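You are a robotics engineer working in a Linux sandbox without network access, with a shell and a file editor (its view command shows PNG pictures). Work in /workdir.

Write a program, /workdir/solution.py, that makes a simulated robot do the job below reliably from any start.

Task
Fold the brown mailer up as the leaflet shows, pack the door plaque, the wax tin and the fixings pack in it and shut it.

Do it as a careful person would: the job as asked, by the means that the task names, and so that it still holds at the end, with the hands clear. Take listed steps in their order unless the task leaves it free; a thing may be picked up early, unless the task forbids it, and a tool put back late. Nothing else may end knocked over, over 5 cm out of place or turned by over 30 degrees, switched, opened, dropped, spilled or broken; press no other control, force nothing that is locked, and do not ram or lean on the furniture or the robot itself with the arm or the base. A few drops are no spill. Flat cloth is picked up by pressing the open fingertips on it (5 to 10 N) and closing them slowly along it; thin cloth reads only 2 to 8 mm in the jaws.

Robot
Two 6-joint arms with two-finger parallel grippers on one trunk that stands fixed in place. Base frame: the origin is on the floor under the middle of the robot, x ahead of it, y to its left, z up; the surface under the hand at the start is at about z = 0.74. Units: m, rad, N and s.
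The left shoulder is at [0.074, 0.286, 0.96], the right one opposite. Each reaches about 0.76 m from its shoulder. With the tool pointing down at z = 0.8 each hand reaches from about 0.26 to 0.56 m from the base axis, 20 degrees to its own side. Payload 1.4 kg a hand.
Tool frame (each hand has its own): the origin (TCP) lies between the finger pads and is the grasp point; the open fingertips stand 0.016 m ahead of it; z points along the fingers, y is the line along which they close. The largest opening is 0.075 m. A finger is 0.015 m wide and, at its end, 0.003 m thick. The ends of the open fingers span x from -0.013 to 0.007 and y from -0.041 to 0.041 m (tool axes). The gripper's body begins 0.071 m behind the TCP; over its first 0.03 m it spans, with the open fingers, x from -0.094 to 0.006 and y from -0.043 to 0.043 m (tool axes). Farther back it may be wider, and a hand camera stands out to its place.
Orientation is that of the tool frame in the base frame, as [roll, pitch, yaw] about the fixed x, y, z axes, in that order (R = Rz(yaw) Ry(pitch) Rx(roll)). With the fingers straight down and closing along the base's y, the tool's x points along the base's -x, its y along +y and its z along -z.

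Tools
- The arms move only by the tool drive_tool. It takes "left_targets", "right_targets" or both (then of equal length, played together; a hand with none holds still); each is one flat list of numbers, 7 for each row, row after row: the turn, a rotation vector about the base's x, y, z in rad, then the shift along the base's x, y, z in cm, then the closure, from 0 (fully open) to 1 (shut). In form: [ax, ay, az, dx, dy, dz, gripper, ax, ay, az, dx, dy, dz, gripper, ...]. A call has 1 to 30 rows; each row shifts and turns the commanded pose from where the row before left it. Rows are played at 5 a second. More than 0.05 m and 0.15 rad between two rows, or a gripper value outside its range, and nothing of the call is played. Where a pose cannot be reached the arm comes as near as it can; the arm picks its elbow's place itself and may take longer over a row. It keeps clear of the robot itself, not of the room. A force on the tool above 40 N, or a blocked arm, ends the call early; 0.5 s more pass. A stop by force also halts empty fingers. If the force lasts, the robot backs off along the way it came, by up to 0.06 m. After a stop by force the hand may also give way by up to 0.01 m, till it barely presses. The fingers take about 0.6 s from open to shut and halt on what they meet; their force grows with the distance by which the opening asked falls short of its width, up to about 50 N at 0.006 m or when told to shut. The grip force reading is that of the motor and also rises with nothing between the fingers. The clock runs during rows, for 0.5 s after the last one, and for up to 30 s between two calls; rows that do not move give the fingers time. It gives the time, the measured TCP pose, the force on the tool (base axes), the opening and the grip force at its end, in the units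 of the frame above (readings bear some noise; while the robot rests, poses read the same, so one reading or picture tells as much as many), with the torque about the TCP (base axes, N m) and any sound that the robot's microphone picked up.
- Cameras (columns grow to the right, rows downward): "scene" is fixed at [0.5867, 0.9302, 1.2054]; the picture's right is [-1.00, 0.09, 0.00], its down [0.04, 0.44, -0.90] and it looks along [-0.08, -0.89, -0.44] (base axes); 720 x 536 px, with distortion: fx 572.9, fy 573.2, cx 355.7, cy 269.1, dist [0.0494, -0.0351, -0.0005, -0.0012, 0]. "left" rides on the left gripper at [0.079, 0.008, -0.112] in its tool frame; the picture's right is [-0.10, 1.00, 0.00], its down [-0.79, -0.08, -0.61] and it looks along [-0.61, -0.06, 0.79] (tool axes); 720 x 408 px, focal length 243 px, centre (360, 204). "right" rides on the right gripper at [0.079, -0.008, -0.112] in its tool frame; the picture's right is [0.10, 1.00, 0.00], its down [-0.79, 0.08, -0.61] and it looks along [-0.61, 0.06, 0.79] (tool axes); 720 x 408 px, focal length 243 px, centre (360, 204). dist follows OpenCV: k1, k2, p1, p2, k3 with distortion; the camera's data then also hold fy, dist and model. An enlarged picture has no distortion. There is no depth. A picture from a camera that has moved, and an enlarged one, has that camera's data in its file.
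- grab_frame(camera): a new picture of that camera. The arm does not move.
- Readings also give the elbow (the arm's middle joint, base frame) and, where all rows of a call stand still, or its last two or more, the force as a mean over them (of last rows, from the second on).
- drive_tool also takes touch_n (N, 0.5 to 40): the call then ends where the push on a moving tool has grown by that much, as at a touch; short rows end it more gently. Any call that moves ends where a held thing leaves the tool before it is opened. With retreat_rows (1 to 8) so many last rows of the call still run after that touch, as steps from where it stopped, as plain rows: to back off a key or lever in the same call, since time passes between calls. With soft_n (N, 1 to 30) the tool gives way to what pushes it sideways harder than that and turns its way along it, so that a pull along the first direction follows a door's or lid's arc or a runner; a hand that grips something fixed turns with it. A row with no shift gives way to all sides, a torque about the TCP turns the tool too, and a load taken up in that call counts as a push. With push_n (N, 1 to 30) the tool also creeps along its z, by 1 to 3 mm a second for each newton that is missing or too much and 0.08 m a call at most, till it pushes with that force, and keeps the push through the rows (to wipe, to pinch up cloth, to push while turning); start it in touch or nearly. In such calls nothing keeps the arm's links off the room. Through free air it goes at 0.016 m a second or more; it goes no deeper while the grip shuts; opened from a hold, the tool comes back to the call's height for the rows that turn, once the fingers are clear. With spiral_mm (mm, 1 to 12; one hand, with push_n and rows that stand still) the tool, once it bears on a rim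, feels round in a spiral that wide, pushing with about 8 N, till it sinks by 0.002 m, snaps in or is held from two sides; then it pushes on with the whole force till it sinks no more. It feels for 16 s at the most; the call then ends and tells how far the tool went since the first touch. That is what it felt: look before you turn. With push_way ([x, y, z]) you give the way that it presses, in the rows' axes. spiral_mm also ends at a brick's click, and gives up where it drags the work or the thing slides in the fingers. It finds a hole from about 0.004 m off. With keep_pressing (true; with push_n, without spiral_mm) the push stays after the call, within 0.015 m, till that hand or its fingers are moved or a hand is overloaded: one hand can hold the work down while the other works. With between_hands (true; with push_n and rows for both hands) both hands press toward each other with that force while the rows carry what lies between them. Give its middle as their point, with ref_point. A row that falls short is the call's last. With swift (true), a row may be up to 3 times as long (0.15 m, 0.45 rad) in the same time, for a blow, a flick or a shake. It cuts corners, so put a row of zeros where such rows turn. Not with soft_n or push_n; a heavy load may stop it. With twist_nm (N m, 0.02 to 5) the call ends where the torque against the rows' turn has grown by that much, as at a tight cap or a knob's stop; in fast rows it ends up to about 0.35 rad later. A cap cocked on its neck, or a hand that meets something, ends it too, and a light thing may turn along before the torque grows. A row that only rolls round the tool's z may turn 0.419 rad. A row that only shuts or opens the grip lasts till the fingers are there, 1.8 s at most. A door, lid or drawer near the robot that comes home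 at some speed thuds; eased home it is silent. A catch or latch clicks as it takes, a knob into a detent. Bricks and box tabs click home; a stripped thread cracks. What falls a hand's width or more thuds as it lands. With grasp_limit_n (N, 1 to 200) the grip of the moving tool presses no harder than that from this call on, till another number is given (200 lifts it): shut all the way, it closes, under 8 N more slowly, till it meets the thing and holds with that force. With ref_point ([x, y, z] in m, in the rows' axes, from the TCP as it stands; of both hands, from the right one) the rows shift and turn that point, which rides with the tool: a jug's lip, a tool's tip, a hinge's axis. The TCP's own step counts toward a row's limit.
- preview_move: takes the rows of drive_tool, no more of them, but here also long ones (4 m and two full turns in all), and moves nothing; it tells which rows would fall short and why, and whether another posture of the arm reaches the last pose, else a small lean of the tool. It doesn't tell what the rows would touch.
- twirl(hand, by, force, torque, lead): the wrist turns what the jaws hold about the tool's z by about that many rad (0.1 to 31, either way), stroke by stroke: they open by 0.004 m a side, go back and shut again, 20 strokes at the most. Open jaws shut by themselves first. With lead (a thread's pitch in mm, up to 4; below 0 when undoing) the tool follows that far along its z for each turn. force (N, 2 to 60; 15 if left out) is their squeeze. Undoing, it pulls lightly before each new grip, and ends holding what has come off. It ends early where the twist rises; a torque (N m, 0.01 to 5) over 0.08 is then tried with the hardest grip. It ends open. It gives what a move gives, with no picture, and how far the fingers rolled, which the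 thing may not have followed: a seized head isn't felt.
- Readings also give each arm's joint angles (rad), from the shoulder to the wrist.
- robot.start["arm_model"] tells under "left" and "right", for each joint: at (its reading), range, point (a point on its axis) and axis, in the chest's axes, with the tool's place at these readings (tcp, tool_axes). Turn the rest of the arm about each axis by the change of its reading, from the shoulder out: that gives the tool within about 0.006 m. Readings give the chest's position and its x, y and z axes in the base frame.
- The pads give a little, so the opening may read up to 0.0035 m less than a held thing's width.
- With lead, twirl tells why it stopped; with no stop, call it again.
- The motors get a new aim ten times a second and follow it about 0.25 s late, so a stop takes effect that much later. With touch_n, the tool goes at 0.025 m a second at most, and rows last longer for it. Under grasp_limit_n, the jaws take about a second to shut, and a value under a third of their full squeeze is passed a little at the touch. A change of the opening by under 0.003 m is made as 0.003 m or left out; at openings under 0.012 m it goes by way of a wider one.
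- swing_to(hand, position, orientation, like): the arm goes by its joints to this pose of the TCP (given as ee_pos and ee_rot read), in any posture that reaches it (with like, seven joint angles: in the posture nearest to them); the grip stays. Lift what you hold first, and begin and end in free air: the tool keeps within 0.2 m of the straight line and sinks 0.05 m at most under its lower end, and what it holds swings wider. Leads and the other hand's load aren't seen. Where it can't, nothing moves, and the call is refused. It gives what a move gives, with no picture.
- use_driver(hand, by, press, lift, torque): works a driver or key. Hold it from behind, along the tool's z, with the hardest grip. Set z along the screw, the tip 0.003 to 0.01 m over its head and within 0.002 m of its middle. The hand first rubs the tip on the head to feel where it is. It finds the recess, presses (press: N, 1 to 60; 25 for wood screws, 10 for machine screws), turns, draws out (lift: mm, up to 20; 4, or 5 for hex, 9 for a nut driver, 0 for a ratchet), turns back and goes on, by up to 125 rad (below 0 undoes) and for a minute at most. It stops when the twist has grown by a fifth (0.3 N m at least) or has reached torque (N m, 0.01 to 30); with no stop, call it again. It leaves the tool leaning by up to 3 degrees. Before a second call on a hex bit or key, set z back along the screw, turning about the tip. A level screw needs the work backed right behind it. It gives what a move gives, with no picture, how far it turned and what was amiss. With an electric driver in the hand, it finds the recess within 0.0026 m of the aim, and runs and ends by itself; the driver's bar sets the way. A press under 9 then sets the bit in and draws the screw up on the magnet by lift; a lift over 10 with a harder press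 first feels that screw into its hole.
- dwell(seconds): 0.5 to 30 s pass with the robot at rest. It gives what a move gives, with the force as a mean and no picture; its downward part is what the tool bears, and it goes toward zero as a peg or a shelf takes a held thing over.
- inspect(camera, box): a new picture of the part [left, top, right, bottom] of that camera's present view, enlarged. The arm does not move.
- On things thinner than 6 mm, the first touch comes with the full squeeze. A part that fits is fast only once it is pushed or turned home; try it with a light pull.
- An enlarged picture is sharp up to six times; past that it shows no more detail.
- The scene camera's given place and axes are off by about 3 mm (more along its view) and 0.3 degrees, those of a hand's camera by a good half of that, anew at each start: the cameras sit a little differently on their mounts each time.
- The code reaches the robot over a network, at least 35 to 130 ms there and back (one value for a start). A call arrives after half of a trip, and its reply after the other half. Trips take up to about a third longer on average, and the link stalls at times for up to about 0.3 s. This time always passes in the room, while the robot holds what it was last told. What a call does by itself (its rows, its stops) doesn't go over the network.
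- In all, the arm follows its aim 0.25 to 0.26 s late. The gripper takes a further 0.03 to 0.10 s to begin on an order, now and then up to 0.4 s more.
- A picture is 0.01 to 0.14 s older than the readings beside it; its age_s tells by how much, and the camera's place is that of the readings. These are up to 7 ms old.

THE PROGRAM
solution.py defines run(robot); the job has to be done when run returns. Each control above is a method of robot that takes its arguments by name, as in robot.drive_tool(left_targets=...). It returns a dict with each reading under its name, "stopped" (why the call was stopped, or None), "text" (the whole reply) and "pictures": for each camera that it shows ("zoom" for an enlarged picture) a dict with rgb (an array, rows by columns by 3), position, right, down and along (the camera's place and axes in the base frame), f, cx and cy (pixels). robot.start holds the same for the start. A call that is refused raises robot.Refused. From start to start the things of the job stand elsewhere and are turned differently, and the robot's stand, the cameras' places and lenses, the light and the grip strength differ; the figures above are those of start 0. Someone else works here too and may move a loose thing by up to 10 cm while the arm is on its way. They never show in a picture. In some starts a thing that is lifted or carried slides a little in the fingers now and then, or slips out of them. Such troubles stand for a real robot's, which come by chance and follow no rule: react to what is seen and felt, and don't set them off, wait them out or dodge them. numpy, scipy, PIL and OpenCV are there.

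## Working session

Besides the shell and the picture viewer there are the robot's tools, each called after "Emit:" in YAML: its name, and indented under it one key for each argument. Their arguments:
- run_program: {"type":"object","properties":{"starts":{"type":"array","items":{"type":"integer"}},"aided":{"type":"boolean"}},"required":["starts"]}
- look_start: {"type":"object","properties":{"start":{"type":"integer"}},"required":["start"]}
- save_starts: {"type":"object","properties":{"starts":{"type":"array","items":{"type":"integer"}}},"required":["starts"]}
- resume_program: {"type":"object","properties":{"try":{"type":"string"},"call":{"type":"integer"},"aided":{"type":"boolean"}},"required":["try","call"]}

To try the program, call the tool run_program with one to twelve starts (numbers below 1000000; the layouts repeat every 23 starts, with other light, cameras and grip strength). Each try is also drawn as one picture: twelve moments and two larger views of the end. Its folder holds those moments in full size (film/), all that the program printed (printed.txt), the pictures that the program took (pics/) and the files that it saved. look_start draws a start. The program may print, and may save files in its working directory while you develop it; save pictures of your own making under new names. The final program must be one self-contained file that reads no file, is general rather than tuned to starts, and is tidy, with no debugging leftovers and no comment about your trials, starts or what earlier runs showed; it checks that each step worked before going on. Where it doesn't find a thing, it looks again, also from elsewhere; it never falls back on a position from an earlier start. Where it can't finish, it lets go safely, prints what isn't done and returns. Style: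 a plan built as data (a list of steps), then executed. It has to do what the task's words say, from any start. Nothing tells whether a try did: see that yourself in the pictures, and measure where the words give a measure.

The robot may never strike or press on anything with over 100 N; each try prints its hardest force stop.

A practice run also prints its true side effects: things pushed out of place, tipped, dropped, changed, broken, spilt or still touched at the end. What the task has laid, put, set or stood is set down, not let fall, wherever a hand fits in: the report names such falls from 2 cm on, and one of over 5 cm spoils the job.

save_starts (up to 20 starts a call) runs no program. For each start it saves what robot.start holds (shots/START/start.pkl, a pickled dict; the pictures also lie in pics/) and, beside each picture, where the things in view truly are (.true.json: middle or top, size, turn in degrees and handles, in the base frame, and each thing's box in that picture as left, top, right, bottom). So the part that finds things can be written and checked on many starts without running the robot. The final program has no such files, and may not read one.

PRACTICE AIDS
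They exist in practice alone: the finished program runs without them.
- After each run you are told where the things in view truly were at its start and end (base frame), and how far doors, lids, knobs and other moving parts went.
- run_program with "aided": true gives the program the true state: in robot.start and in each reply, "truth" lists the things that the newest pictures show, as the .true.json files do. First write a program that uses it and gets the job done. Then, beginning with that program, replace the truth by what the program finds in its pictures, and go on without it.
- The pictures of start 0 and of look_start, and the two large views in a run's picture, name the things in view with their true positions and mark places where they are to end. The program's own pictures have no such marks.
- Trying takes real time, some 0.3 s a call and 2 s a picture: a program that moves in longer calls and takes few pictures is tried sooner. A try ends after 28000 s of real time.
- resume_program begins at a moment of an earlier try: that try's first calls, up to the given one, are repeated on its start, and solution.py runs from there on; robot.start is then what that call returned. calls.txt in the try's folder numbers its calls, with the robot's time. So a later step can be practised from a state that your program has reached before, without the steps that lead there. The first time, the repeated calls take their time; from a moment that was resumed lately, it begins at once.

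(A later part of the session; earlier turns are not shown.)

Emit:
run_program:
  starts: [8]
  aided: true

```text
start 8: the program ran to its end; ended at 1 s after 7 calls; force stops 0; side effects: none; picture: runs/003_start8/film.png
truly, at the start (base frame, m): brown mailer middle [0.376, 0.112, 0.741], turned -59.0 degrees; door plaque middle [0.474, -0.234, 0.765], turned 93.0 degrees; brown mailer inside top [0.38, 0.114, 0.743], turned -59.0 degrees; wax tin middle [0.394, -0.234, 0.765], turned 90.0 degrees; fixings pack middle [0.314, -0.234, 0.765], turned 85.0 degrees; order board middle [0.394, -0.234, 0.748], turned 90.0 degrees; brown mailer front wall middle [0.288, 0.059, 0.741], turned to 0.0 degrees (shut 90.0, open 0.0); brown mailer right front ear middle [0.359, -0.056, 0.741], turned to -0.0 degrees (shut 90.0, open 0.0); brown mailer left front ear middle [0.22, 0.175, 0.741], turned to -0.0 degrees (shut 90.0, open 0.0); brown mailer right outer wall middle [0.451, -0.012, 0.741], turned to 0.0 degrees (shut 90.0, open 0.0); brown mailer back wall middle [0.465, 0.165, 0.741], turned to -0.0 degrees (shut 90.0, open 0.0); brown mailer left outer wall middle [0.301, 0.236, 0.741], turned to 0.0 degrees (shut 90.0, open 0.0); brown mailer right wall top middle [0.472, -0.046, 0.741], turned to 0.0 degrees (shut 90.0, open 0.0); brown mailer left wall top middle [0.281, 0.27, 0.741], turned to 0.0 degrees (shut 90.0, open 0.0); brown mailer right back ear middle [0.533, 0.049, 0.741], turned to 0.0 degrees (shut 90.0, open 0.0); brown mailer right inner wall middle [0.492, -0.08, 0.741], turned to 0.0 degrees (shut 90.0, open 0.0)
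truly, at the end (base frame, m): brown mailer middle [0.376, 0.112, 0.741], turned -59.0 degrees; door plaque middle [0.474, -0.234, 0.765], turned 93.0 degrees; brown mailer inside top [0.38, 0.114, 0.743], turned -59.0 degrees; wax tin middle [0.394, -0.234, 0.765], turned 90.0 degrees; fixings pack middle [0.314, -0.234, 0.765], turned 85.0 degrees; order board middle [0.394, -0.234, 0.748], turned 90.0 degrees; brown mailer front wall middle [0.288, 0.059, 0.741], turned to 0.0 degrees (shut 90.0, open 0.0); brown mailer right front ear middle [0.359, -0.056, 0.741], turned to -0.0 degrees (shut 90.0, open 0.0); brown mailer left front ear middle [0.22, 0.175, 0.741], turned to -0.0 degrees (shut 90.0, open 0.0); brown mailer right outer wall middle [0.451, -0.012, 0.741], turned to 0.0 degrees (shut 90.0, open 0.0); brown mailer back wall middle [0.465, 0.165, 0.741], turned to -0.0 degrees (shut 90.0, open 0.0); brown mailer left outer wall middle [0.301, 0.236, 0.741], turned to 0.0 degrees (shut 90.0, open 0.0); brown mailer right wall top middle [0.472, -0.046, 0.741], turned to 0.0 degrees (shut 90.0, open 0.0); brown mailer left wall top middle [0.281, 0.27, 0.741], turned to 0.0 degrees (shut 90.0, open 0.0); brown mailer right back ear middle [0.533, 0.049, 0.741], turned to 0.0 degrees (shut 90.0, open 0.0); brown mailer right inner wall middle [0.492, -0.08, 0.741], turned to 0.0 degrees (shut 90.0, open 0.0)
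truly, parts that move: brown mailer front wall turns from 90 (shut) to 0 (open) degrees: 0 at the start, 0 to 0 on the way, 0 at the end; brown mailer right front ear turns from 90 (shut) to 0 (open) degrees: -0 at the start, -0 to -0 on the way, -0 at the end; brown mailer left front ear turns from 90 (shut) to 0 (open) degrees: -0 at the start, -0 to -0 on the way, -0 at the end; brown mailer right outer wall turns from 90 (shut) to 0 (open) degrees: 0 at the start, 0 to 0 on the way, 0 at the end; brown mailer back wall turns from 90 (shut) to 0 (open) degrees: -0 at the start, -0 to -0 on the way, -0 at the end; brown mailer left outer wall turns from 90 (shut) to 0 (open) degrees: 0 at the start, 0 to 0 on the way, 0 at the end; brown mailer right wall top turns from 90 (shut) to 0 (open) degrees: 0 at the start, 0 to 0 on the way, 0 at the end; brown mailer left wall top turns from 90 (shut) to 0 (open) degrees: 0 at the start, 0 to 0 on the way, 0 at the end
], 'size': [0.172, 0.106], 'yaw': -59.0}
{'name': 'wax tin', 'centre': [0.394, -0.234, 0.765], 'size': [0.05, 0.05, 0.016], 'yaw': 90.0, 'tilt': 0, 'foot_top_z': [0.757, 0.773]}
{'name': 'fixings pack', 'centre': [0.314, -0.234, 0.765], 'size': [0.065, 0.042, 0.016], 'yaw': 85.0, 'tilt': 0, 'foot_top_z': [0.757, 0.773]}
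{'name': 'order board', 'centre': [0.394, -0.234, 0.748], 'size': [0.13, 0.24, 0.017], 'yaw': 90.0, 'tilt': 0, 'foot_top_z': [0.74, 0.757]}
{'name': 'brown mailer front wall', 'centre': [0.288, 0.059, 0.741], 'moves': 'turns', 'axis': [-0.52, 0.86, 0.0], 'pivot': [0.319, 0.078, 0.741], 'now': 0.0, 'shut_open': [90.0, 0.0]}
{'name': 'brown mailer right front ear', 'centre': [0.359, -0.056, 0.741], 'handles': [[0.375, -0.075, 0.741]], 'moves': 'turns', 'axis': [-0.86, -0.52, 0.0], 'pivot': [0.342, -0.031, 0.741], 'now': -0.0, 'shut_open': [90.0, 0.0]}
{'name': 'brown mailer left front ear', 'centre': [0.22, 0.175, 0.741], 'handles': [[0.21, 0.198, 0.741]], 'moves': 'turns', 'axis': [0.86, 0.52, 0.0], 'pivot': [0.233, 0.148, 0.741], 'now': -0.0, 'shut_open': [90.0, 0.0]}
{'name': 'brown mailer right outer wall', 'centre': [0.451, -0.012, 0.741], 'moves': 'turns', 'axis': [-0.86, -0.52, 0.0], 'pivot': [0.432, 0.019, 0.741], 'now': 0.0, 'shut_open': [90.0, 0.0]}
{'name': 'brown mailer back wall', 'centre': [0.465, 0.165, 0.741], 'moves': 'turns', 'axis': [0.52, -0.86, 0.0], 'pivot': [0.433, 0.146, 0.741], 'now': -0.0, 'shut_open': [90.0, 0.0]}
{'name': 'brown mailer left outer wall', 'centre': [0.301, 0.236, 0.741], 'moves': 'turns', 'axis': [0.86, 0.52, 0.0], 'pivot': [0.32, 0.205, 0.741], 'now': 0.0, 'shut_open': [90.0, 0.0]}
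{'name': 'brown mailer right wall top', 'centre': [0.472, -0.046, 0.741], 'moves': 'turns', 'axis': [-0.86, -0.52, 0.0], 'pivot': [0.47, -0.043, 0.741], 'now': 0.0, 'shut_open': [90.0, 0.0]}
{'name': 'brown mailer left wall top', 'centre': [0.281, 0.27, 0.741], 'moves': 'turns', 'axis': [0.86, 0.52, 0.0], 'pivot': [0.283, 0.267, 0.741], 'now': 0.0, 'shut_open': [90.0, 0.0]}
{'name': 'brown mailer right back ear', 'centre': [0.533, 0.049, 0.741], 'handles': [[0.542, 0.026, 0.741]], 'moves': 'turns', 'axis': [-0.86, -0.52, 0.0], 'pivot': [0.519, 0.076, 0.741], 'now': 0.0, 'shut_open': [90.0, 0.0]}
{'name': 'brown mailer right inner wall', 'centre': [0.492, -0.08, 0.741], 'handles': [[0.507, -0.104, 0.741]], 'moves': 'turns', 'axis': [-0.86, -0.52, 0.0], 'pivot': [0.474, -0.049, 0.741], 'now': 0.0, 'shut_open': [90.0, 0.0]}
```

```bash
cd /workdir; ls -R runs/003_start8; head -c 1500 runs/003_start8/printed.txt; cat runs/003_start8/calls.txt; cd runs/003_start8; python3 -c "
import cv2,numpy as np,glob
fs=sorted(glob.glob('**/l[1-6].png',recursive=True));print(fs)
ims=[cv2.resize(cv2.imread(f),(720,540)) for f in fs]
cv2.imwrite('/workdir/v/a.jpg',np.vstack([np.hstack(ims[i:i+2]) for i in (0,2,4)]))
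"
```

```text
runs/003_start8:
calls.txt
film
film.png
l0.png
l1.png
l2.png
l3.png
l4.png
l5.png
l6.png
pics
printed.txt
solution.py

runs/003_start8/film:
00_0s.png
01_0s.png
02_0s.png
03_0s.png
04_0s.png
05_0s.png
06_1s.png
07_1s.png
08_1s.png
09_1s.png
10_1s.png
11_1s.png

runs/003_start8/pics:
000_left.json
000_left.png
000_right.json
000_right.png
000_scene.json
000_scene.png
001_zoom.json
001_zoom.png
002_zoom.json
002_zoom.png
003_zoom.json
003_zoom.png
004_zoom.json
004_zoom.png
005_zoom.json
005_zoom.png
006_zoom.json
006_zoom.png
007_zoom.json
007_zoom.png
['Refused', 'start']
2.17 times; it has an f, cx and cy of its own {'position': array([0.1551, 0.898 , 1.0783]), 'right': array([-0.9251, -0.3798,  0.    ]), 'down': array([-0.1072,  0.2611, -0.9594]), 'along': array([ 0.3644, -0.8875, -0.2822]), 'f': 1452.9, 'cx': 789.2, 'cy': 364.8, 'age_s': 0.046, 'rgb': (540, 720, 3)}
5.17 times; it has an f, cx and cy of its own {'position': array([0.1551, 0.898 , 1.0783]), 'right': array([-0.9251, -0.3798,  0.    ]), 'down': array([-0.1072,  0.2611, -0.9594]), 'along': array([ 0.3644, -0.8875, -0.2822]), 'f': 3468.1, 'cx': 1822.0, 'cy': 662.7, 'age_s': 0.049, 'rgb': (540, 720, 3)}
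5.16 times; it has an f, cx and cy of its own {'position': array([0.1551, 0.898 , 1.0783]), 'right': array([-0.9251, -0.3798,  0.    ]), 'down': array([-0.1072,  0.2611, -0.9594]), 'along': array([ 0.3644, -0.8875, -0.2822]), 'f': 3459.9, 'cx': 1311.9, 'cy': 714.4, 'age_s': 0.042, 'rgb': (540, 720, 3)}
5.17 times; it has an f, cx and cy of its own {'position': array([0.1551, 0.898 , 1.0783]), 'right': array([-0.9251, -0.3798,  0.    ]), 'down': array([-0.1072,  0.2611, -0.9594]), 'along': array([ 0.3644, -0.8875, -0.2822]), 'f': 3465.3, 'cx': 1720.6, 'cy': 355.0, 'age_s': 0.041, 'rgb': (540, 720, 3)}
5.16 times; it has an f, cx and cy of its own {'position': array([0.1551, 0.898 , 1.0783]), 'right': array([-0.9251, -0.3798,  0.    ]), 'down': array([-0.1072,  0.2611, -0.9594]), 'along': array([ 0.3644, -0.8875, -0.2822]), 'f': 3457.2, 'cx': 1209.8, 'cy': 406.61 0.1 s inspect
2 0.3 s inspect
3 0.5 s inspect
4 0.7 s inspect
5 0.8 s inspect
6 1.1 s inspect
7 1.2 s inspect
['l1.png', 'l2.png', 'l3.png', 'l4.png', 'l5.png', 'l6.png']
```

View /workdir/v/a.jpg

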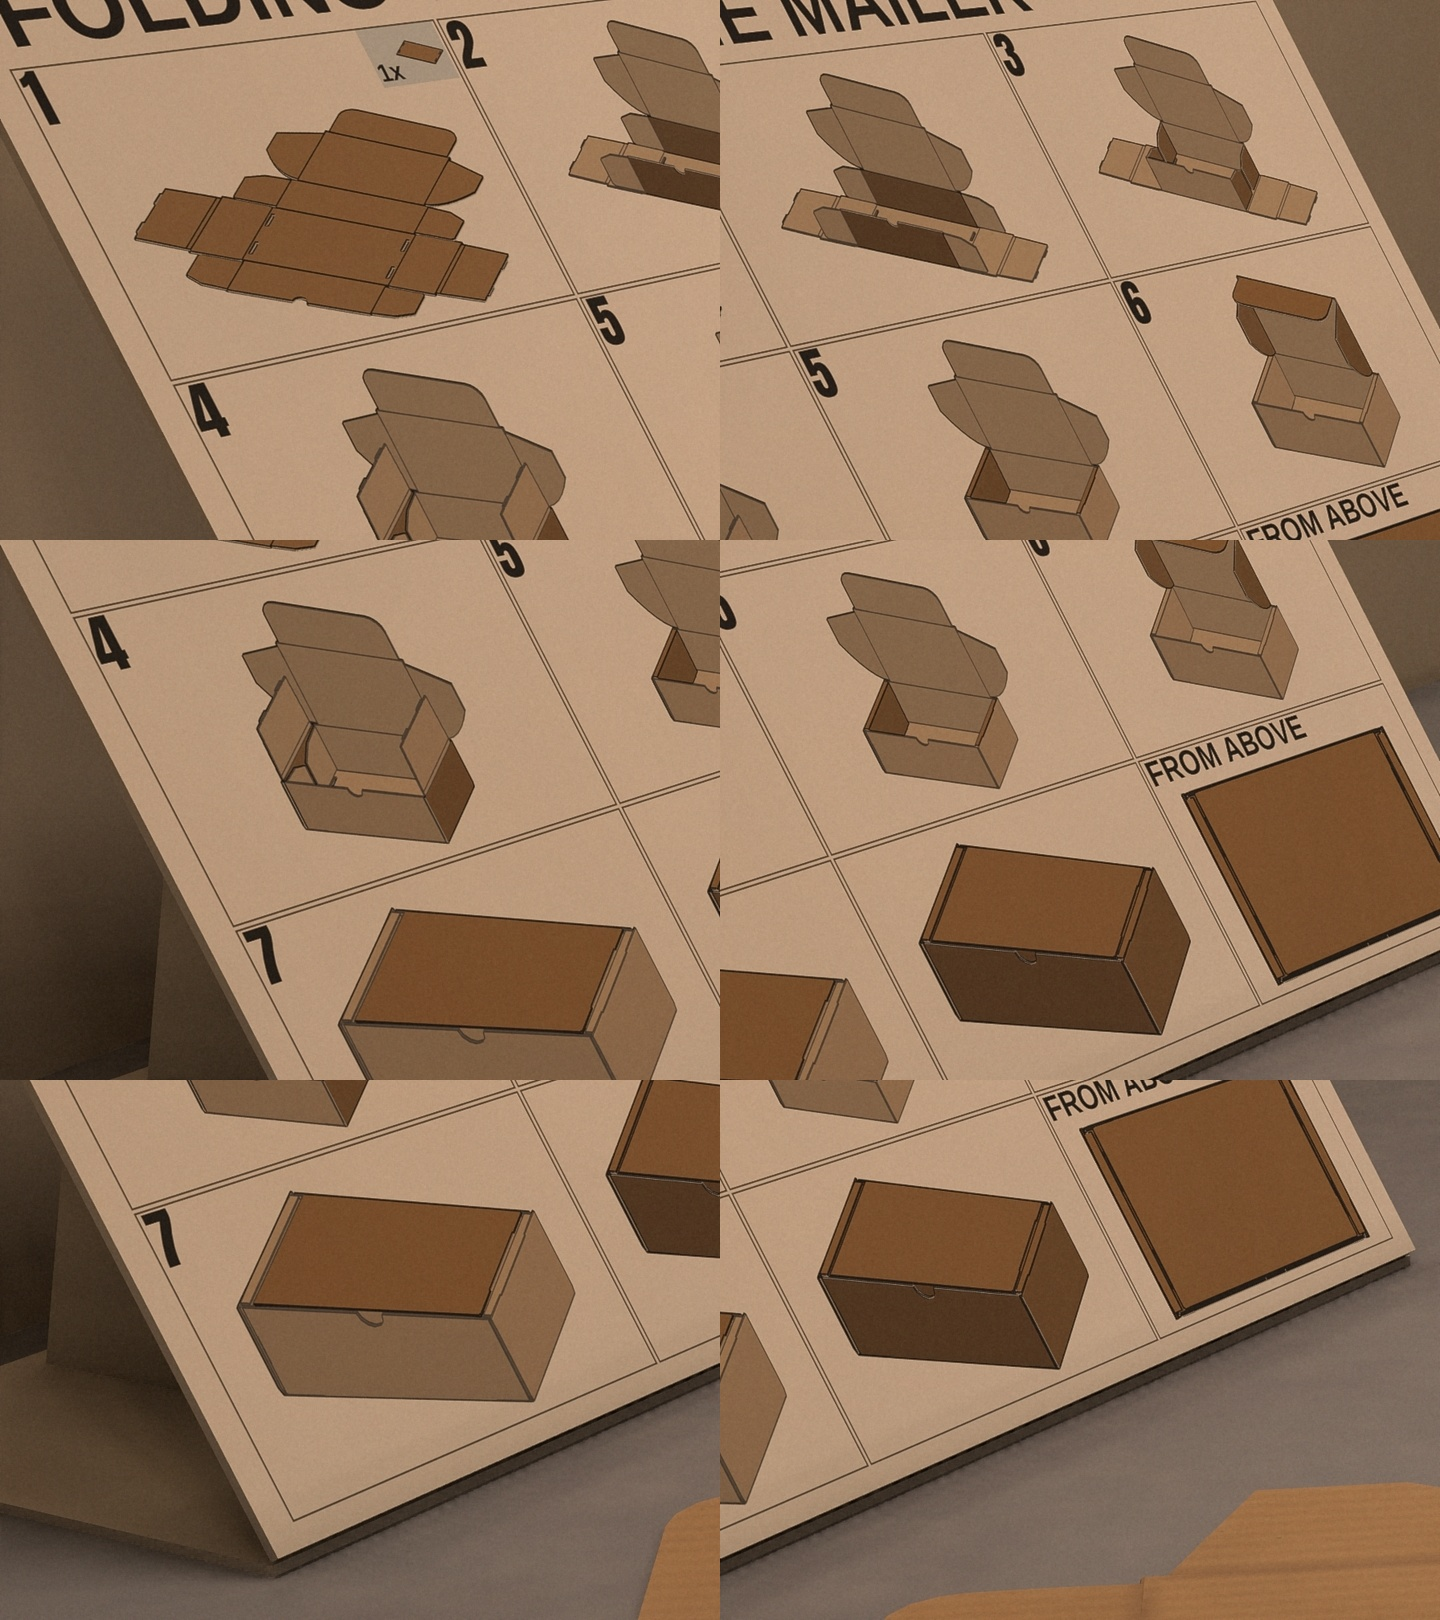

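```bash
cd /workdir; cat > geo.py <<'E'
import json,numpy as np,collections
acc=collections.defaultdict(list)
for s in range(23):
    T={}
    for c in ['scene','left','right']:
        for t in json.load(open(f'shots/{s}/pics/000_{c}.true.json'))['things']: T[t['name']]=t
    m=T['brown mailer']; c=np.array(m['centre']); 
    # refine yaw
    a=np.radians(m['yaw'])
    if 'brown mailer left outer wall' in T and 'brown mailer right outer wall' in T:
        d=np.array(T['brown mailer right outer wall']['centre'])-T['brown mailer left outer wall']['centre']; a=np.arctan2(d[1],d[0])
    R=np.array([[np.cos(a),-np.sin(a),0],[np.sin(a),np.cos(a),0],[0,0,1]])
    for n,t in T.items():
        if 'mailer' in n:
            for k in ['centre','pivot','top']:
                if k in t: acc[n,k].append(R.T@(np.array(t[k])-c))
            if 'handles' in t: acc[n,'h'].append(R.T@(np.array(t['handles'][0])-c))
            if 'axis' in t: acc[n,'axis'].append(R.T@(np.array(t['axis']))/1000)
        else: acc[n,'x'].append([0,0,0])
for k in sorted(acc): print(k,len(acc[k]),np.round(np.mean(acc[k],0)*1000,1),np.round(np.std(acc[k],0)*1000,1))
E
python3 geo.py; python3 -c "import mujoco" ; python3 -c "import matplotlib"; python3 -c "import scipy,cv2,PIL;print(scipy.__version__,cv2.__version__)"; which gcc g++ cc
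```

```text
('blue t-shirt', 'x') 3 [0. 0. 0.] [0. 0. 0.]
('brown mailer', 'centre') 23 [0. 0. 0.] [0. 0. 0.]
('brown mailer back wall', 'axis') 23 [1. 0. 0.] [0. 0. 0.]
('brown mailer back wall', 'centre') 23 [1.000e-01 1.032e+02 0.000e+00] [0.4 0.4 0. ]
('brown mailer back wall', 'pivot') 23 [ 0.1 66.3  0. ] [0.4 0.3 0. ]
('brown mailer front wall', 'axis') 23 [-1. -0.  0.] [0. 0. 0.]
('brown mailer front wall', 'centre') 23 [-1.000e-01 -1.029e+02 -0.000e+00] [0.5 0.3 0.2]
('brown mailer front wall', 'pivot') 23 [  0.  -66.5  -0. ] [0.5 0.4 0.2]
('brown mailer inside', 'top') 23 [0.1 3.9 2. ] [0.4 0.4 0.2]
('brown mailer left back ear', 'axis') 12 [-0.  1.  0.] [0. 0. 0.]
('brown mailer left back ear', 'centre') 12 [-134.9  101.6    0. ] [0.3 0.4 0. ]
('brown mailer left back ear', 'h') 12 [-159.5   97.6    0. ] [0.4 0.6 0. ]
('brown mailer left back ear', 'pivot') 12 [-104.8  103.6    0. ] [0.4 0.4 0. ]
('brown mailer left front ear', 'axis') 21 [-0.  1.  0.] [0. 0. 0.]
('brown mailer left front ear', 'centre') 21 [-135.  -101.9   -0. ] [0.5 0.4 0.2]
('brown mailer left front ear', 'h') 21 [-159.3  -97.9   -0. ] [0.4 0.5 0.2]
('brown mailer left front ear', 'pivot') 21 [-104.8 -103.8   -0. ] [0.4 0.4 0.2]
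('brown mailer left inner wall', 'axis') 10 [0. 1. 0.] [0. 0. 0.]
('brown mailer left inner wall', 'centre') 10 [-2.243e+02 -2.000e-01  0.000e+00] [0.4 0.6 0. ]
('brown mailer left inner wall', 'h') 10 [-252.3    0.     0. ] [0.3 0.4 0. ]
('brown mailer left inner wall', 'pivot') 10 [-188.2    0.     0. ] [0.5 0.4 0. ]
('brown mailer left lid wing', 'axis') 2 [-0.  1.  0.] [0. 0. 0.]
('brown mailer left lid wing', 'centre') 2 [-124.8  204.9    0. ] [0.1 0.4 0. ]
('brown mailer left lid wing', 'h') 2 [-153.3  218.6    0. ] [0.3 0.2 0. ]
('brown mailer left lid wing', 'pivot') 2 [-97.4 202.7   0. ] [0.1 0.1 0. ]
('brown mailer left outer wall', 'axis') 23 [-0.  1.  0.] [0. 0. 0.]
('brown mailer left outer wall', 'centre') 23 [-1.449e+02 -1.000e-01  0.000e+00] [0.4 0.3 0. ]
('brown mailer left outer wall', 'pivot') 23 [-108.4   -0.2    0. ] [0.4 0.4 0. ]
('brown mailer left wall top', 'axis') 19 [-0.  1.  0.] [0. 0. 0.]
('brown mailer left wall top', 'centre') 19 [-1.848e+02 -1.000e-01  0.000e+00] [0.3 0.5 0. ]
('brown mailer left wall top', 'pivot') 19 [-1.812e+02 -1.000e-01  0.000e+00] [0.4 0.5 0. ]
('brown mailer lid', 'axis') 2 [ 1. -0.  0.] [0. 0. 0.]
('brown mailer lid', 'centre') 2 [-2.000e-01  2.046e+02  0.000e+00] [0.2 0.3 0. ]
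('brown mailer lid', 'pivot') 2 [ -0.3 139.5   0. ] [0.4 0.1 0. ]
('brown mailer right back ear', 'axis') 13 [ 0. -1.  0.] [0. 0. 0.]
('brown mailer right back ear', 'centre') 13 [135.  101.7   0. ] [0.4 0.5 0. ]
('brown mailer right back ear', 'h') 13 [159.6  97.7   0. ] [0.3 0.4 0. ]
('brown mailer right back ear', 'pivot') 13 [104.8 103.6   0. ] [0.3 0.3 0. ]
('brown mailer right front ear', 'axis') 21 [ 0. -1.  0.] [0. 0. 0.]
('brown mailer right front ear', 'centre') 21 [ 135.1 -101.9   -0. ] [0.4 0.5 0.2]
('brown mailer right front ear', 'h') 21 [159.5 -97.8  -0. ] [0.4 0.4 0.2]
('brown mailer right front ear', 'pivot') 21 [ 105.  -103.9   -0. ] [0.4 0.5 0.2]
('brown mailer right inner wall', 'axis') 17 [ 0. -1.  0.] [0. 0. 0.]
('brown mailer right inner wall', 'centre') 17 [224.2  -0.    0. ] [0.3 0.5 0. ]
('brown mailer right inner wall', 'h') 17 [252.4   0.    0. ] [0.5 0.4 0. ]
('brown mailer right inner wall', 'pivot') 17 [ 1.883e+02 -1.000e-01  0.000e+00] [0.3 0.5 0. ]
('brown mailer right lid wing', 'axis') 3 [-0. -1.  0.] [0. 0. 0.]
('brown mailer right lid wing', 'centre') 3 [124.2 205.4   0. ] [0.4 0.3 0. ]
('brown mailer right lid wing', 'h') 3 [152.4 218.7   0. ] [0.2 0.3 0. ]
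('brown mailer right lid wing', 'pivot') 3 [ 96.4 202.8   0. ] [0.1 0.4 0. ]
('brown mailer right outer wall', 'axis') 23 [ 0. -1.  0.] [0. 0. 0.]
('brown mailer right outer wall', 'centre') 23 [ 1.45e+02 -1.00e-01  0.00e+00] [0.4 0.3 0. ]
('brown mailer right outer wall', 'pivot') 23 [ 1.084e+02 -1.000e-01  0.000e+00] [0.5 0.4 0. ]
('brown mailer right wall top', 'axis') 22 [ 0. -1.  0.] [0. 0. 0.]
('brown mailer right wall top', 'centre') 22 [ 1.85e+02 -1.00e-01  0.00e+00] [0.4 0.4 0. ]
('brown mailer right wall top', 'pivot') 22 [181.4   0.    0. ] [0.4 0.4 0. ]
('door plaque', 'x') 23 [0. 0. 0.] [0. 0. 0.]
('fixings pack', 'x') 23 [0. 0. 0.] [0. 0. 0.]
('order board', 'x') 16 [0. 0. 0.] [0. 0. 0.]
('wax tin', 'x') 23 [0. 0. 0.] [0. 0. 0.]
1.16.1 4.12.0Traceback (most recent call last):
  File "<string>", line 1, in <module>
    import matplotlib
ModuleNotFoundError: No module named 'matplotlib'
which: no gcc in (/usr/local/sbin:/usr/local/bin:/usr/sbin:/usr/bin:/sbin:/bin)
which: no g++ in (/usr/local/sbin:/usr/local/bin:/usr/sbin:/usr/bin:/sbin:/bin)
which: no cc in (/usr/local/sbin:/usr/local/bin:/usr/sbin:/usr/bin:/sbin:/bin)
```

```bash
cd /workdir; cat > solution.py <<'E'
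import numpy as np, cv2, time, pickle
def run(robot):
    def z(cam,box,n):
        r=robot.inspect(camera=cam,box=box)
        p=r['pictures']['zoom']
        pickle.dump(p,open(n+'.pkl','wb'))
        cv2.imwrite(n+'.png',p['rgb'][:,:,::-1])
    t=time.time()
    z('scene',[160,210,400,390],'b0')
    z('scene',[330,210,570,390],'b1')
    z('scene',[160,310,400,490],'b2')
    z('scene',[370,310,610,490],'b3')
    z('scene',[340,0,620,210],'g0')
    print(time.time()-t);t=time.time()
    r=robot.drive_tool(left_targets=[0,0,0,1,0,0,0]*10)
    print(time.time()-t,r['text'],list(r['pictures']),[k for k in r]);t=time.time()
    r=robot.drive_tool(left_targets=[0,0,-0.15,0,0,0,0]*10)
    print(time.time()-t,r['text']);t=time.time()
    z('scene',[290,0,570,210],'g1')
    r=robot.drive_tool(left_targets=[0,0,0,0,0,0,1]*3)
    z('scene',[290,0,570,210],'g2')
    r=robot.grab_frame(camera='left')
    print(r['text'],[t['name'] for t in r['truth']])
    r=robot.preview_move(left_targets=[0,1.5,0,0,0,0,1])
    print(r)
E
```

```text
(no output)
```

Emit:
run_program:
  starts: [14]
  aided: true

```text
start 14: the program ran to its end; ended at 8 s after 12 calls; force stops 0; side effects: none; picture: runs/004_start14/film.png
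truly, at the start (base frame, m): brown mailer middle [0.413, 0.117, 0.741], turned -55.0 degrees; door plaque middle [0.333, -0.21, 0.765], turned -92.0 degrees; brown mailer inside top [0.416, 0.119, 0.743], turned -55.0 degrees; wax tin middle [0.413, -0.216, 0.765], turned -95.0 degrees; fixings pack middle [0.492, -0.223, 0.765], turned -100.0 degrees; brown mailer front wall middle [0.329, 0.058, 0.741], turned to 0.0 degrees (shut 90.0, open 0.0); brown mailer left front ear middle [0.252, 0.169, 0.741], turned to -0.0 degrees (shut 90.0, open 0.0); brown mailer left outer wall middle [0.33, 0.236, 0.741], turned to 0.0 degrees (shut 90.0, open 0.0); order board middle [0.413, -0.216, 0.748], turned -95.0 degrees; brown mailer left wall top middle [0.307, 0.268, 0.741], turned to 0.0 degrees (shut 90.0, open 0.0); brown mailer right front ear middle [0.407, -0.052, 0.741], turned to -0.0 degrees (shut 90.0, open 0.0); brown mailer left inner wall middle [0.284, 0.3, 0.741], turned to 0.0 degrees (shut 90.0, open 0.0); brown mailer back wall middle [0.497, 0.176, 0.741], turned to -0.0 degrees (shut 90.0, open 0.0); brown mailer left back ear middle [0.419, 0.286, 0.741], turned to 0.0 degrees (shut 90.0, open 0.0); brown mailer right outer wall middle [0.496, -0.002, 0.741], turned to 0.0 degrees (shut 90.0, open 0.0); brown mailer right wall top middle [0.519, -0.035, 0.741], turned to 0.0 degrees (shut 90.0, open 0.0)
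truly, at the end (base frame, m): brown mailer middle [0.413, 0.117, 0.741], turned -55.0 degrees; door plaque middle [0.333, -0.21, 0.765], turned -92.0 degrees; brown mailer inside top [0.416, 0.119, 0.743], turned -55.0 degrees; wax tin middle [0.413, -0.216, 0.765], turned -95.0 degrees; fixings pack middle [0.492, -0.223, 0.765], turned -100.0 degrees; brown mailer front wall middle [0.329, 0.058, 0.741], turned to 0.0 degrees (shut 90.0, open 0.0); brown mailer back wall middle [0.497, 0.176, 0.741], turned to -0.0 degrees (shut 90.0, open 0.0); brown mailer right outer wall middle [0.496, -0.002, 0.741], turned to 0.0 degrees (shut 90.0, open 0.0); brown mailer left outer wall middle [0.33, 0.236, 0.741], turned to 0.0 degrees (shut 90.0, open 0.0); order board middle [0.413, -0.216, 0.748], turned -95.0 degrees; brown mailer right back ear middle [0.574, 0.064, 0.741], turned to 0.0 degrees (shut 90.0, open 0.0); brown mailer right front ear middle [0.407, -0.052, 0.741], turned to -0.0 degrees (shut 90.0, open 0.0); brown mailer left back ear middle [0.419, 0.286, 0.741], turned to 0.0 degrees (shut 90.0, open 0.0); brown mailer left front ear middle [0.252, 0.169, 0.741], turned to -0.0 degrees (shut 90.0, open 0.0); brown mailer right wall top middle [0.519, -0.035, 0.741], turned to 0.0 degrees (shut 90.0, open 0.0); brown mailer left wall top middle [0.307, 0.268, 0.741], turned to 0.0 degrees (shut 90.0, open 0.0)
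truly, parts that move: brown mailer front wall turns from 90 (shut) to 0 (open) degrees: 0 at the start, 0 to 0 on the way, 0 at the end; brown mailer left front ear turns from 90 (shut) to 0 (open) degrees: -0 at the start, -0 to -0 on the way, -0 at the end; brown mailer left outer wall turns from 90 (shut) to 0 (open) degrees: 0 at the start, 0 to 0 on the way, 0 at the end; brown mailer left wall top turns from 90 (shut) to 0 (open) degrees: 0 at the start, 0 to 0 on the way, 0 at the end; brown mailer right front ear turns from 90 (shut) to 0 (open) degrees: -0 at the start, -0 to -0 on the way, -0 at the end; brown mailer left inner wall turns from 90 (shut) to 0 (open) degrees: 0 at the start, 0 to 0 on the way, 0 at the end; brown mailer back wall turns from 90 (shut) to 0 (open) degrees: -0 at the start, -0 to -0 on the way, -0 at the end; brown mailer left back ear turns from 90 (shut) to 0 (open) degrees: 0 at the start, 0 to 0 on the way, 0 at the end
w': -55.0}, {'name': 'wax tin', 'centre': [0.413, -0.216, 0.765], 'size': [0.05, 0.05, 0.016], 'yaw': -95.0, 'tilt': 0, 'foot_top_z': [0.757, 0.773]}, {'name': 'fixings pack', 'centre': [0.492, -0.223, 0.765], 'size': [0.065, 0.042, 0.016], 'yaw': -100.0, 'tilt': 0, 'foot_top_z': [0.757, 0.773]}, {'name': 'brown mailer front wall', 'centre': [0.329, 0.058, 0.741], 'moves': 'turns', 'axis': [-0.57, 0.82, 0.0], 'pivot': [0.358, 0.079, 0.741], 'now': 0.0, 'shut_open': [90.0, 0.0]}, {'name': 'brown mailer back wall', 'centre': [0.497, 0.176, 0.741], 'moves': 'turns', 'axis': [0.57, -0.82, 0.0], 'pivot': [0.467, 0.155, 0.741], 'now': -0.0, 'shut_open': [90.0, 0.0]}, {'name': 'brown mailer right outer wall', 'centre': [0.496, -0.002, 0.741], 'moves': 'turns', 'axis': [-0.82, -0.57, 0.0], 'pivot': [0.475, 0.028, 0.741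], 'now': 0.0, 'shut_open': [90.0, 0.0]}, {'name': 'brown mailer left outer wall', 'centre': [0.33, 0.236, 0.741], 'moves': 'turns', 'axis': [0.82, 0.57, 0.0], 'pivot': [0.351, 0.206, 0.741], 'now': 0.0, 'shut_open': [90.0, 0.0]}, {'name': 'order board', 'centre': [0.413, -0.216, 0.748], 'size': [0.13, 0.24, 0.017], 'yaw': -95.0, 'tilt': 0, 'foot_top_z': [0.74, 0.757]}, {'name': 'brown mailer right back ear', 'centre': [0.574, 0.064, 0.741], 'handles': [[0.584, 0.042, 0.741]], 'moves': 'turns', 'axis': [-0.82, -0.57, 0.0], 'pivot': [0.558, 0.09, 0.741], 'now': 0.0, 'shut_open': [90.0, 0.0]}, {'name': 'brown mailer right front ear', 'centre': [0.407, -0.052, 0.741], 'handles': [[0.424, -0.07, 0.741]], 'moves': 'turns', 'axis': [-0.82, -0.57, 0.0], 'pivot': [0.388, -0.029, 0.741], 'now': -0.0, 'shut_open': [90.0, 0.0]}, {'name': 'brown mailer left back ear', 'centre': [0.419, 0.286, 0.741], 'handles': [[0.401, 0.303, 0.741]], 'moves': 'turns', 'axis': [0.82, 0.57, 0.0], 'pivot': [0.438, 0.262, 0.741], 'now': 0.0, 'shut_open': [90.0, 0.0]}, {'name': 'brown mailer left front ear', 'centre': [0.252, 0.169, 0.741], 'handles': [[0.241, 0.191, 0.741]], 'moves': 'turns', 'axis': [0.82, 0.57, 0.0], 'pivot': [0.268, 0.143, 0.741], 'now': -0.0, 'shut_open': [90.0, 0.0]}, {'name': 'brown mailer right wall top', 'centre': [0.519, -0.035, 0.741], 'moves': 'turns', 'axis': [-0.82, -0.57, 0.0], 'pivot': [0.517, -0.032, 0.741], 'now': 0.0, 'shut_open': [90.0, 0.0]}, {'name': 'brown mailer left wall top', 'centre': [0.307, 0.268, 0.741], 'moves': 'turns', 'axis': [0.82, 0.57, 0.0], 'pivot': [0.309, 0.265, 0.741], 'now': 0.0, 'shut_open': [90.0, 0.0]}], 'pictures': {}}
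```

```bash
cd /workdir/runs/004_start14; cut -c1-400 printed.txt | grep -v -E "joint|elbow|chest|torque" | head -60; cat calls.txt; ls pics; python3 -c "
import cv2,numpy as np,glob
ims=[cv2.imread(f'g{i}.png') for i in range(3)]
ims.append(cv2.resize(cv2.imread(sorted(glob.glob('pics/*left.png'))[-1]),ims[0].shape[1::-1]))
cv2.imwrite('/workdir/v/a.jpg',(255*(np.vstack([np.hstack(ims[i:i+2]) for i in (0,2)])/255)**0.6).astype('uint8'))
"
```

```text
3.641707181930542
1.9291293621063232 clock: 3.1
left_ee_pos: [0.4148, 0.1109, 0.9545]
left_ee_rot: [-3.14, 0.028, -3.141]
left_force: [-2.4, 1.5, -0.1]
left_finger_gap: 0.0749
left_grasp_force: 0.1
right_ee_pos: [0.3022, -0.1392, 0.9722]
right_ee_rot: [3.133, -0.005, -3.131]
right_force: [0.4, -1.0, 0.4]
right_finger_gap: 0.0749
right_grasp_force: 0.0
1.9221084117889404 clock: 5.7
left_ee_pos: [0.4155, 0.1163, 0.9448]
left_ee_rot: [-3.127, -0.016, 1.677]
left_force: [2.7, -0.9, 0.1]
left_finger_gap: 0.0749
left_grasp_force: 0.0
right_ee_pos: [0.3022, -0.1392, 0.9722]
right_ee_rot: [3.133, -0.005, -3.131]
right_force: [0.2, -0.6, 1.2]
right_finger_gap: 0.0749
right_grasp_force: 0.1
taken ['brown mailer', 'door plaque', 'brown mailer inside', 'wax tin', 'fixings pack', 'brown mailer front wall', 'brown mailer back wall', 'brown mailer right outer wall', 'brown mailer left outer wall', 'order board', 'brown mailer right back ear', 'brown mailer right front ear', 'brown mailer left back ear', 'brown mailer left front ear', 'brown mailer right wall top', 'brown mailer left wall 
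1 0.1 s inspect
2 0.2 s inspect
3 0.3 s inspect
4 0.4 s inspect
5 0.5 s inspect
6 3.1 s drive_tool
7 5.7 s drive_tool
8 5.7 s inspect
9 7.5 s drive_tool
10 7.6 s inspect
11 7.7 s grab_frame
12 7.8 s preview_move
000_left.json
000_left.png
000_right.json
000_right.png
000_scene.json
000_scene.png
001_zoom.json
001_zoom.png
002_zoom.json
002_zoom.png
003_zoom.json
003_zoom.png
004_zoom.json
004_zoom.png
005_zoom.json
005_zoom.png
009_zoom.json
009_zoom.png
011_zoom.json
011_zoom.png
012_left.json
012_left.png
```

View /workdir/v/a.jpg

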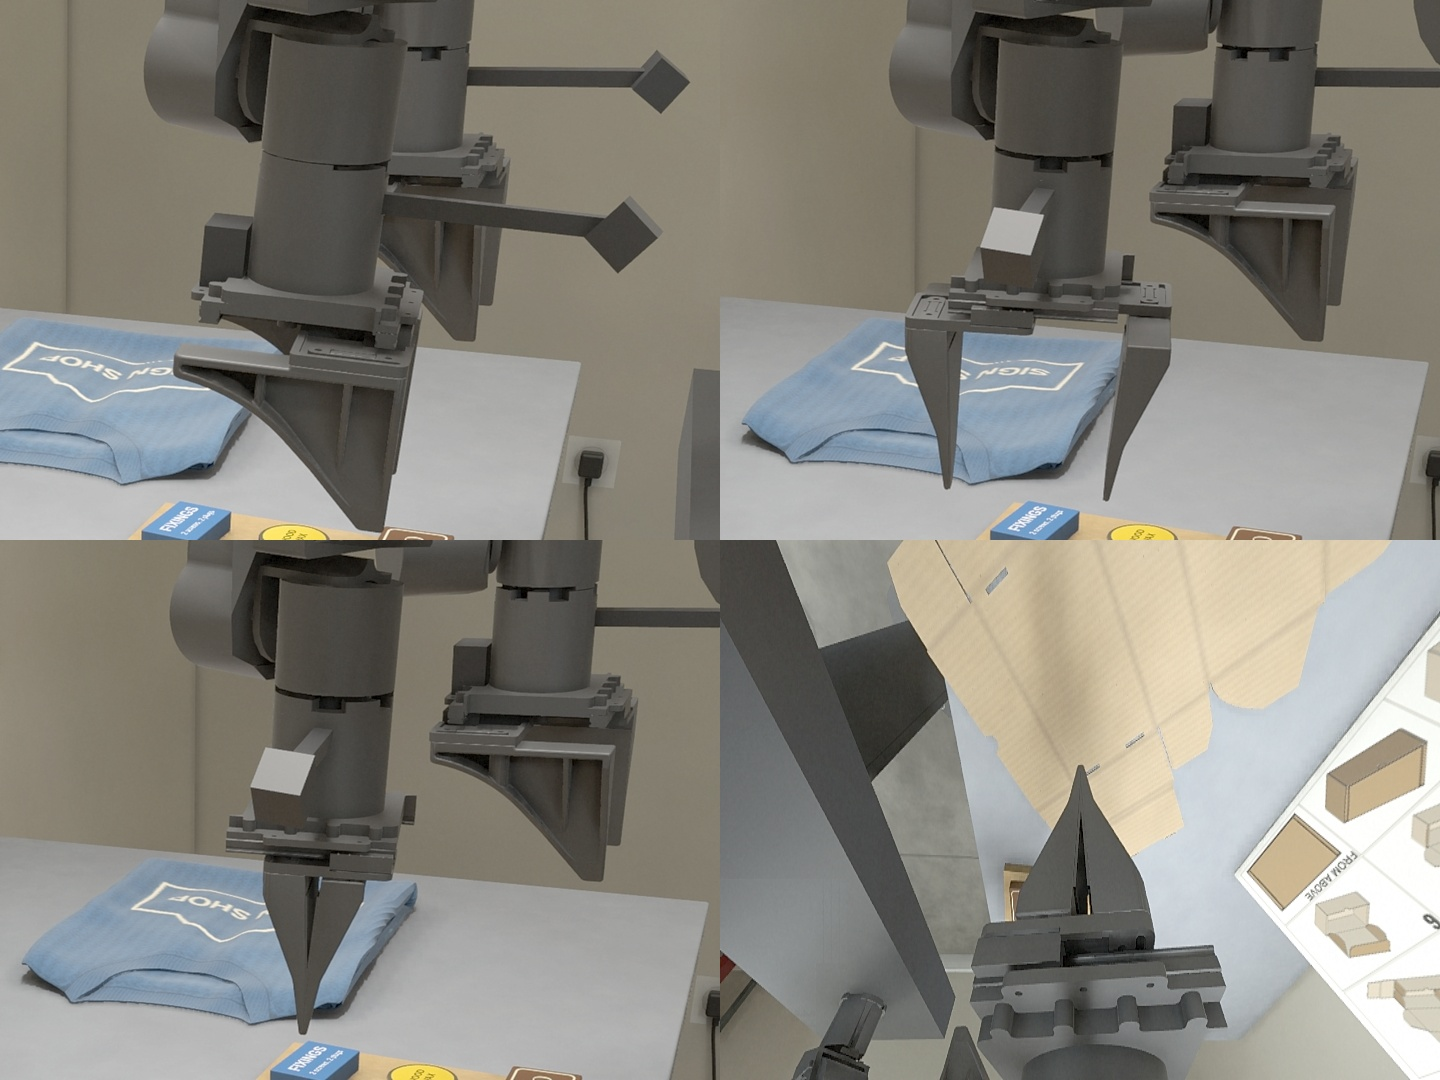

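```bash
cd /workdir; cat > rect.py <<'E'
import pickle,cv2,numpy as np
c=np.array([0.413,0.117,0.743]);a=np.radians(-55)
R=np.array([[np.cos(a),-np.sin(a),0],[np.sin(a),np.cos(a),0],[0,0,1]])
S=2.2
u,v=np.meshgrid(np.arange(-290,290,1/S),np.arange(370,-170,-1/S))
P=np.stack([u,v,0*u],-1)/1000@R.T+c
out=np.zeros(u.shape+(3,),np.uint8)
for i in range(4):
    p=pickle.load(open(f'runs/004_start14/b{i}.pkl','rb'))
    d=P-p['position'];z=d@p['along'];x=d@p['right']/z*p['f']+p['cx'];y=d@p['down']/z*p['f']+p['cy']
    im=cv2.remap(p['rgb'],x.astype('f4'),y.astype('f4'),cv2.INTER_CUBIC)
    m=(x>2)&(y>2)&(x<717)&(y<537)
    out[m]=im[m]
out=out[:,:,::-1].copy()
for g in range(-280,290,20):
    cv2.line(out,(int((g+290)*S),0),(int((g+290)*S),12),(0,0,255));cv2.putText(out,str(g),(int((g+290)*S)-14,25),0,.35,(0,0,255))
    for h in range(-160,370,20): cv2.circle(out,(int((g+290)*S),int((370-h)*S)),1,(255,0,0),-1)
for h in range(-160,370,20): cv2.putText(out,str(h),(0,int((370-h)*S)+4),0,.35,(0,0,255))
cv2.imwrite('v/a.jpg',out)
E
python3 rect.py
```

```text
(no output)
```

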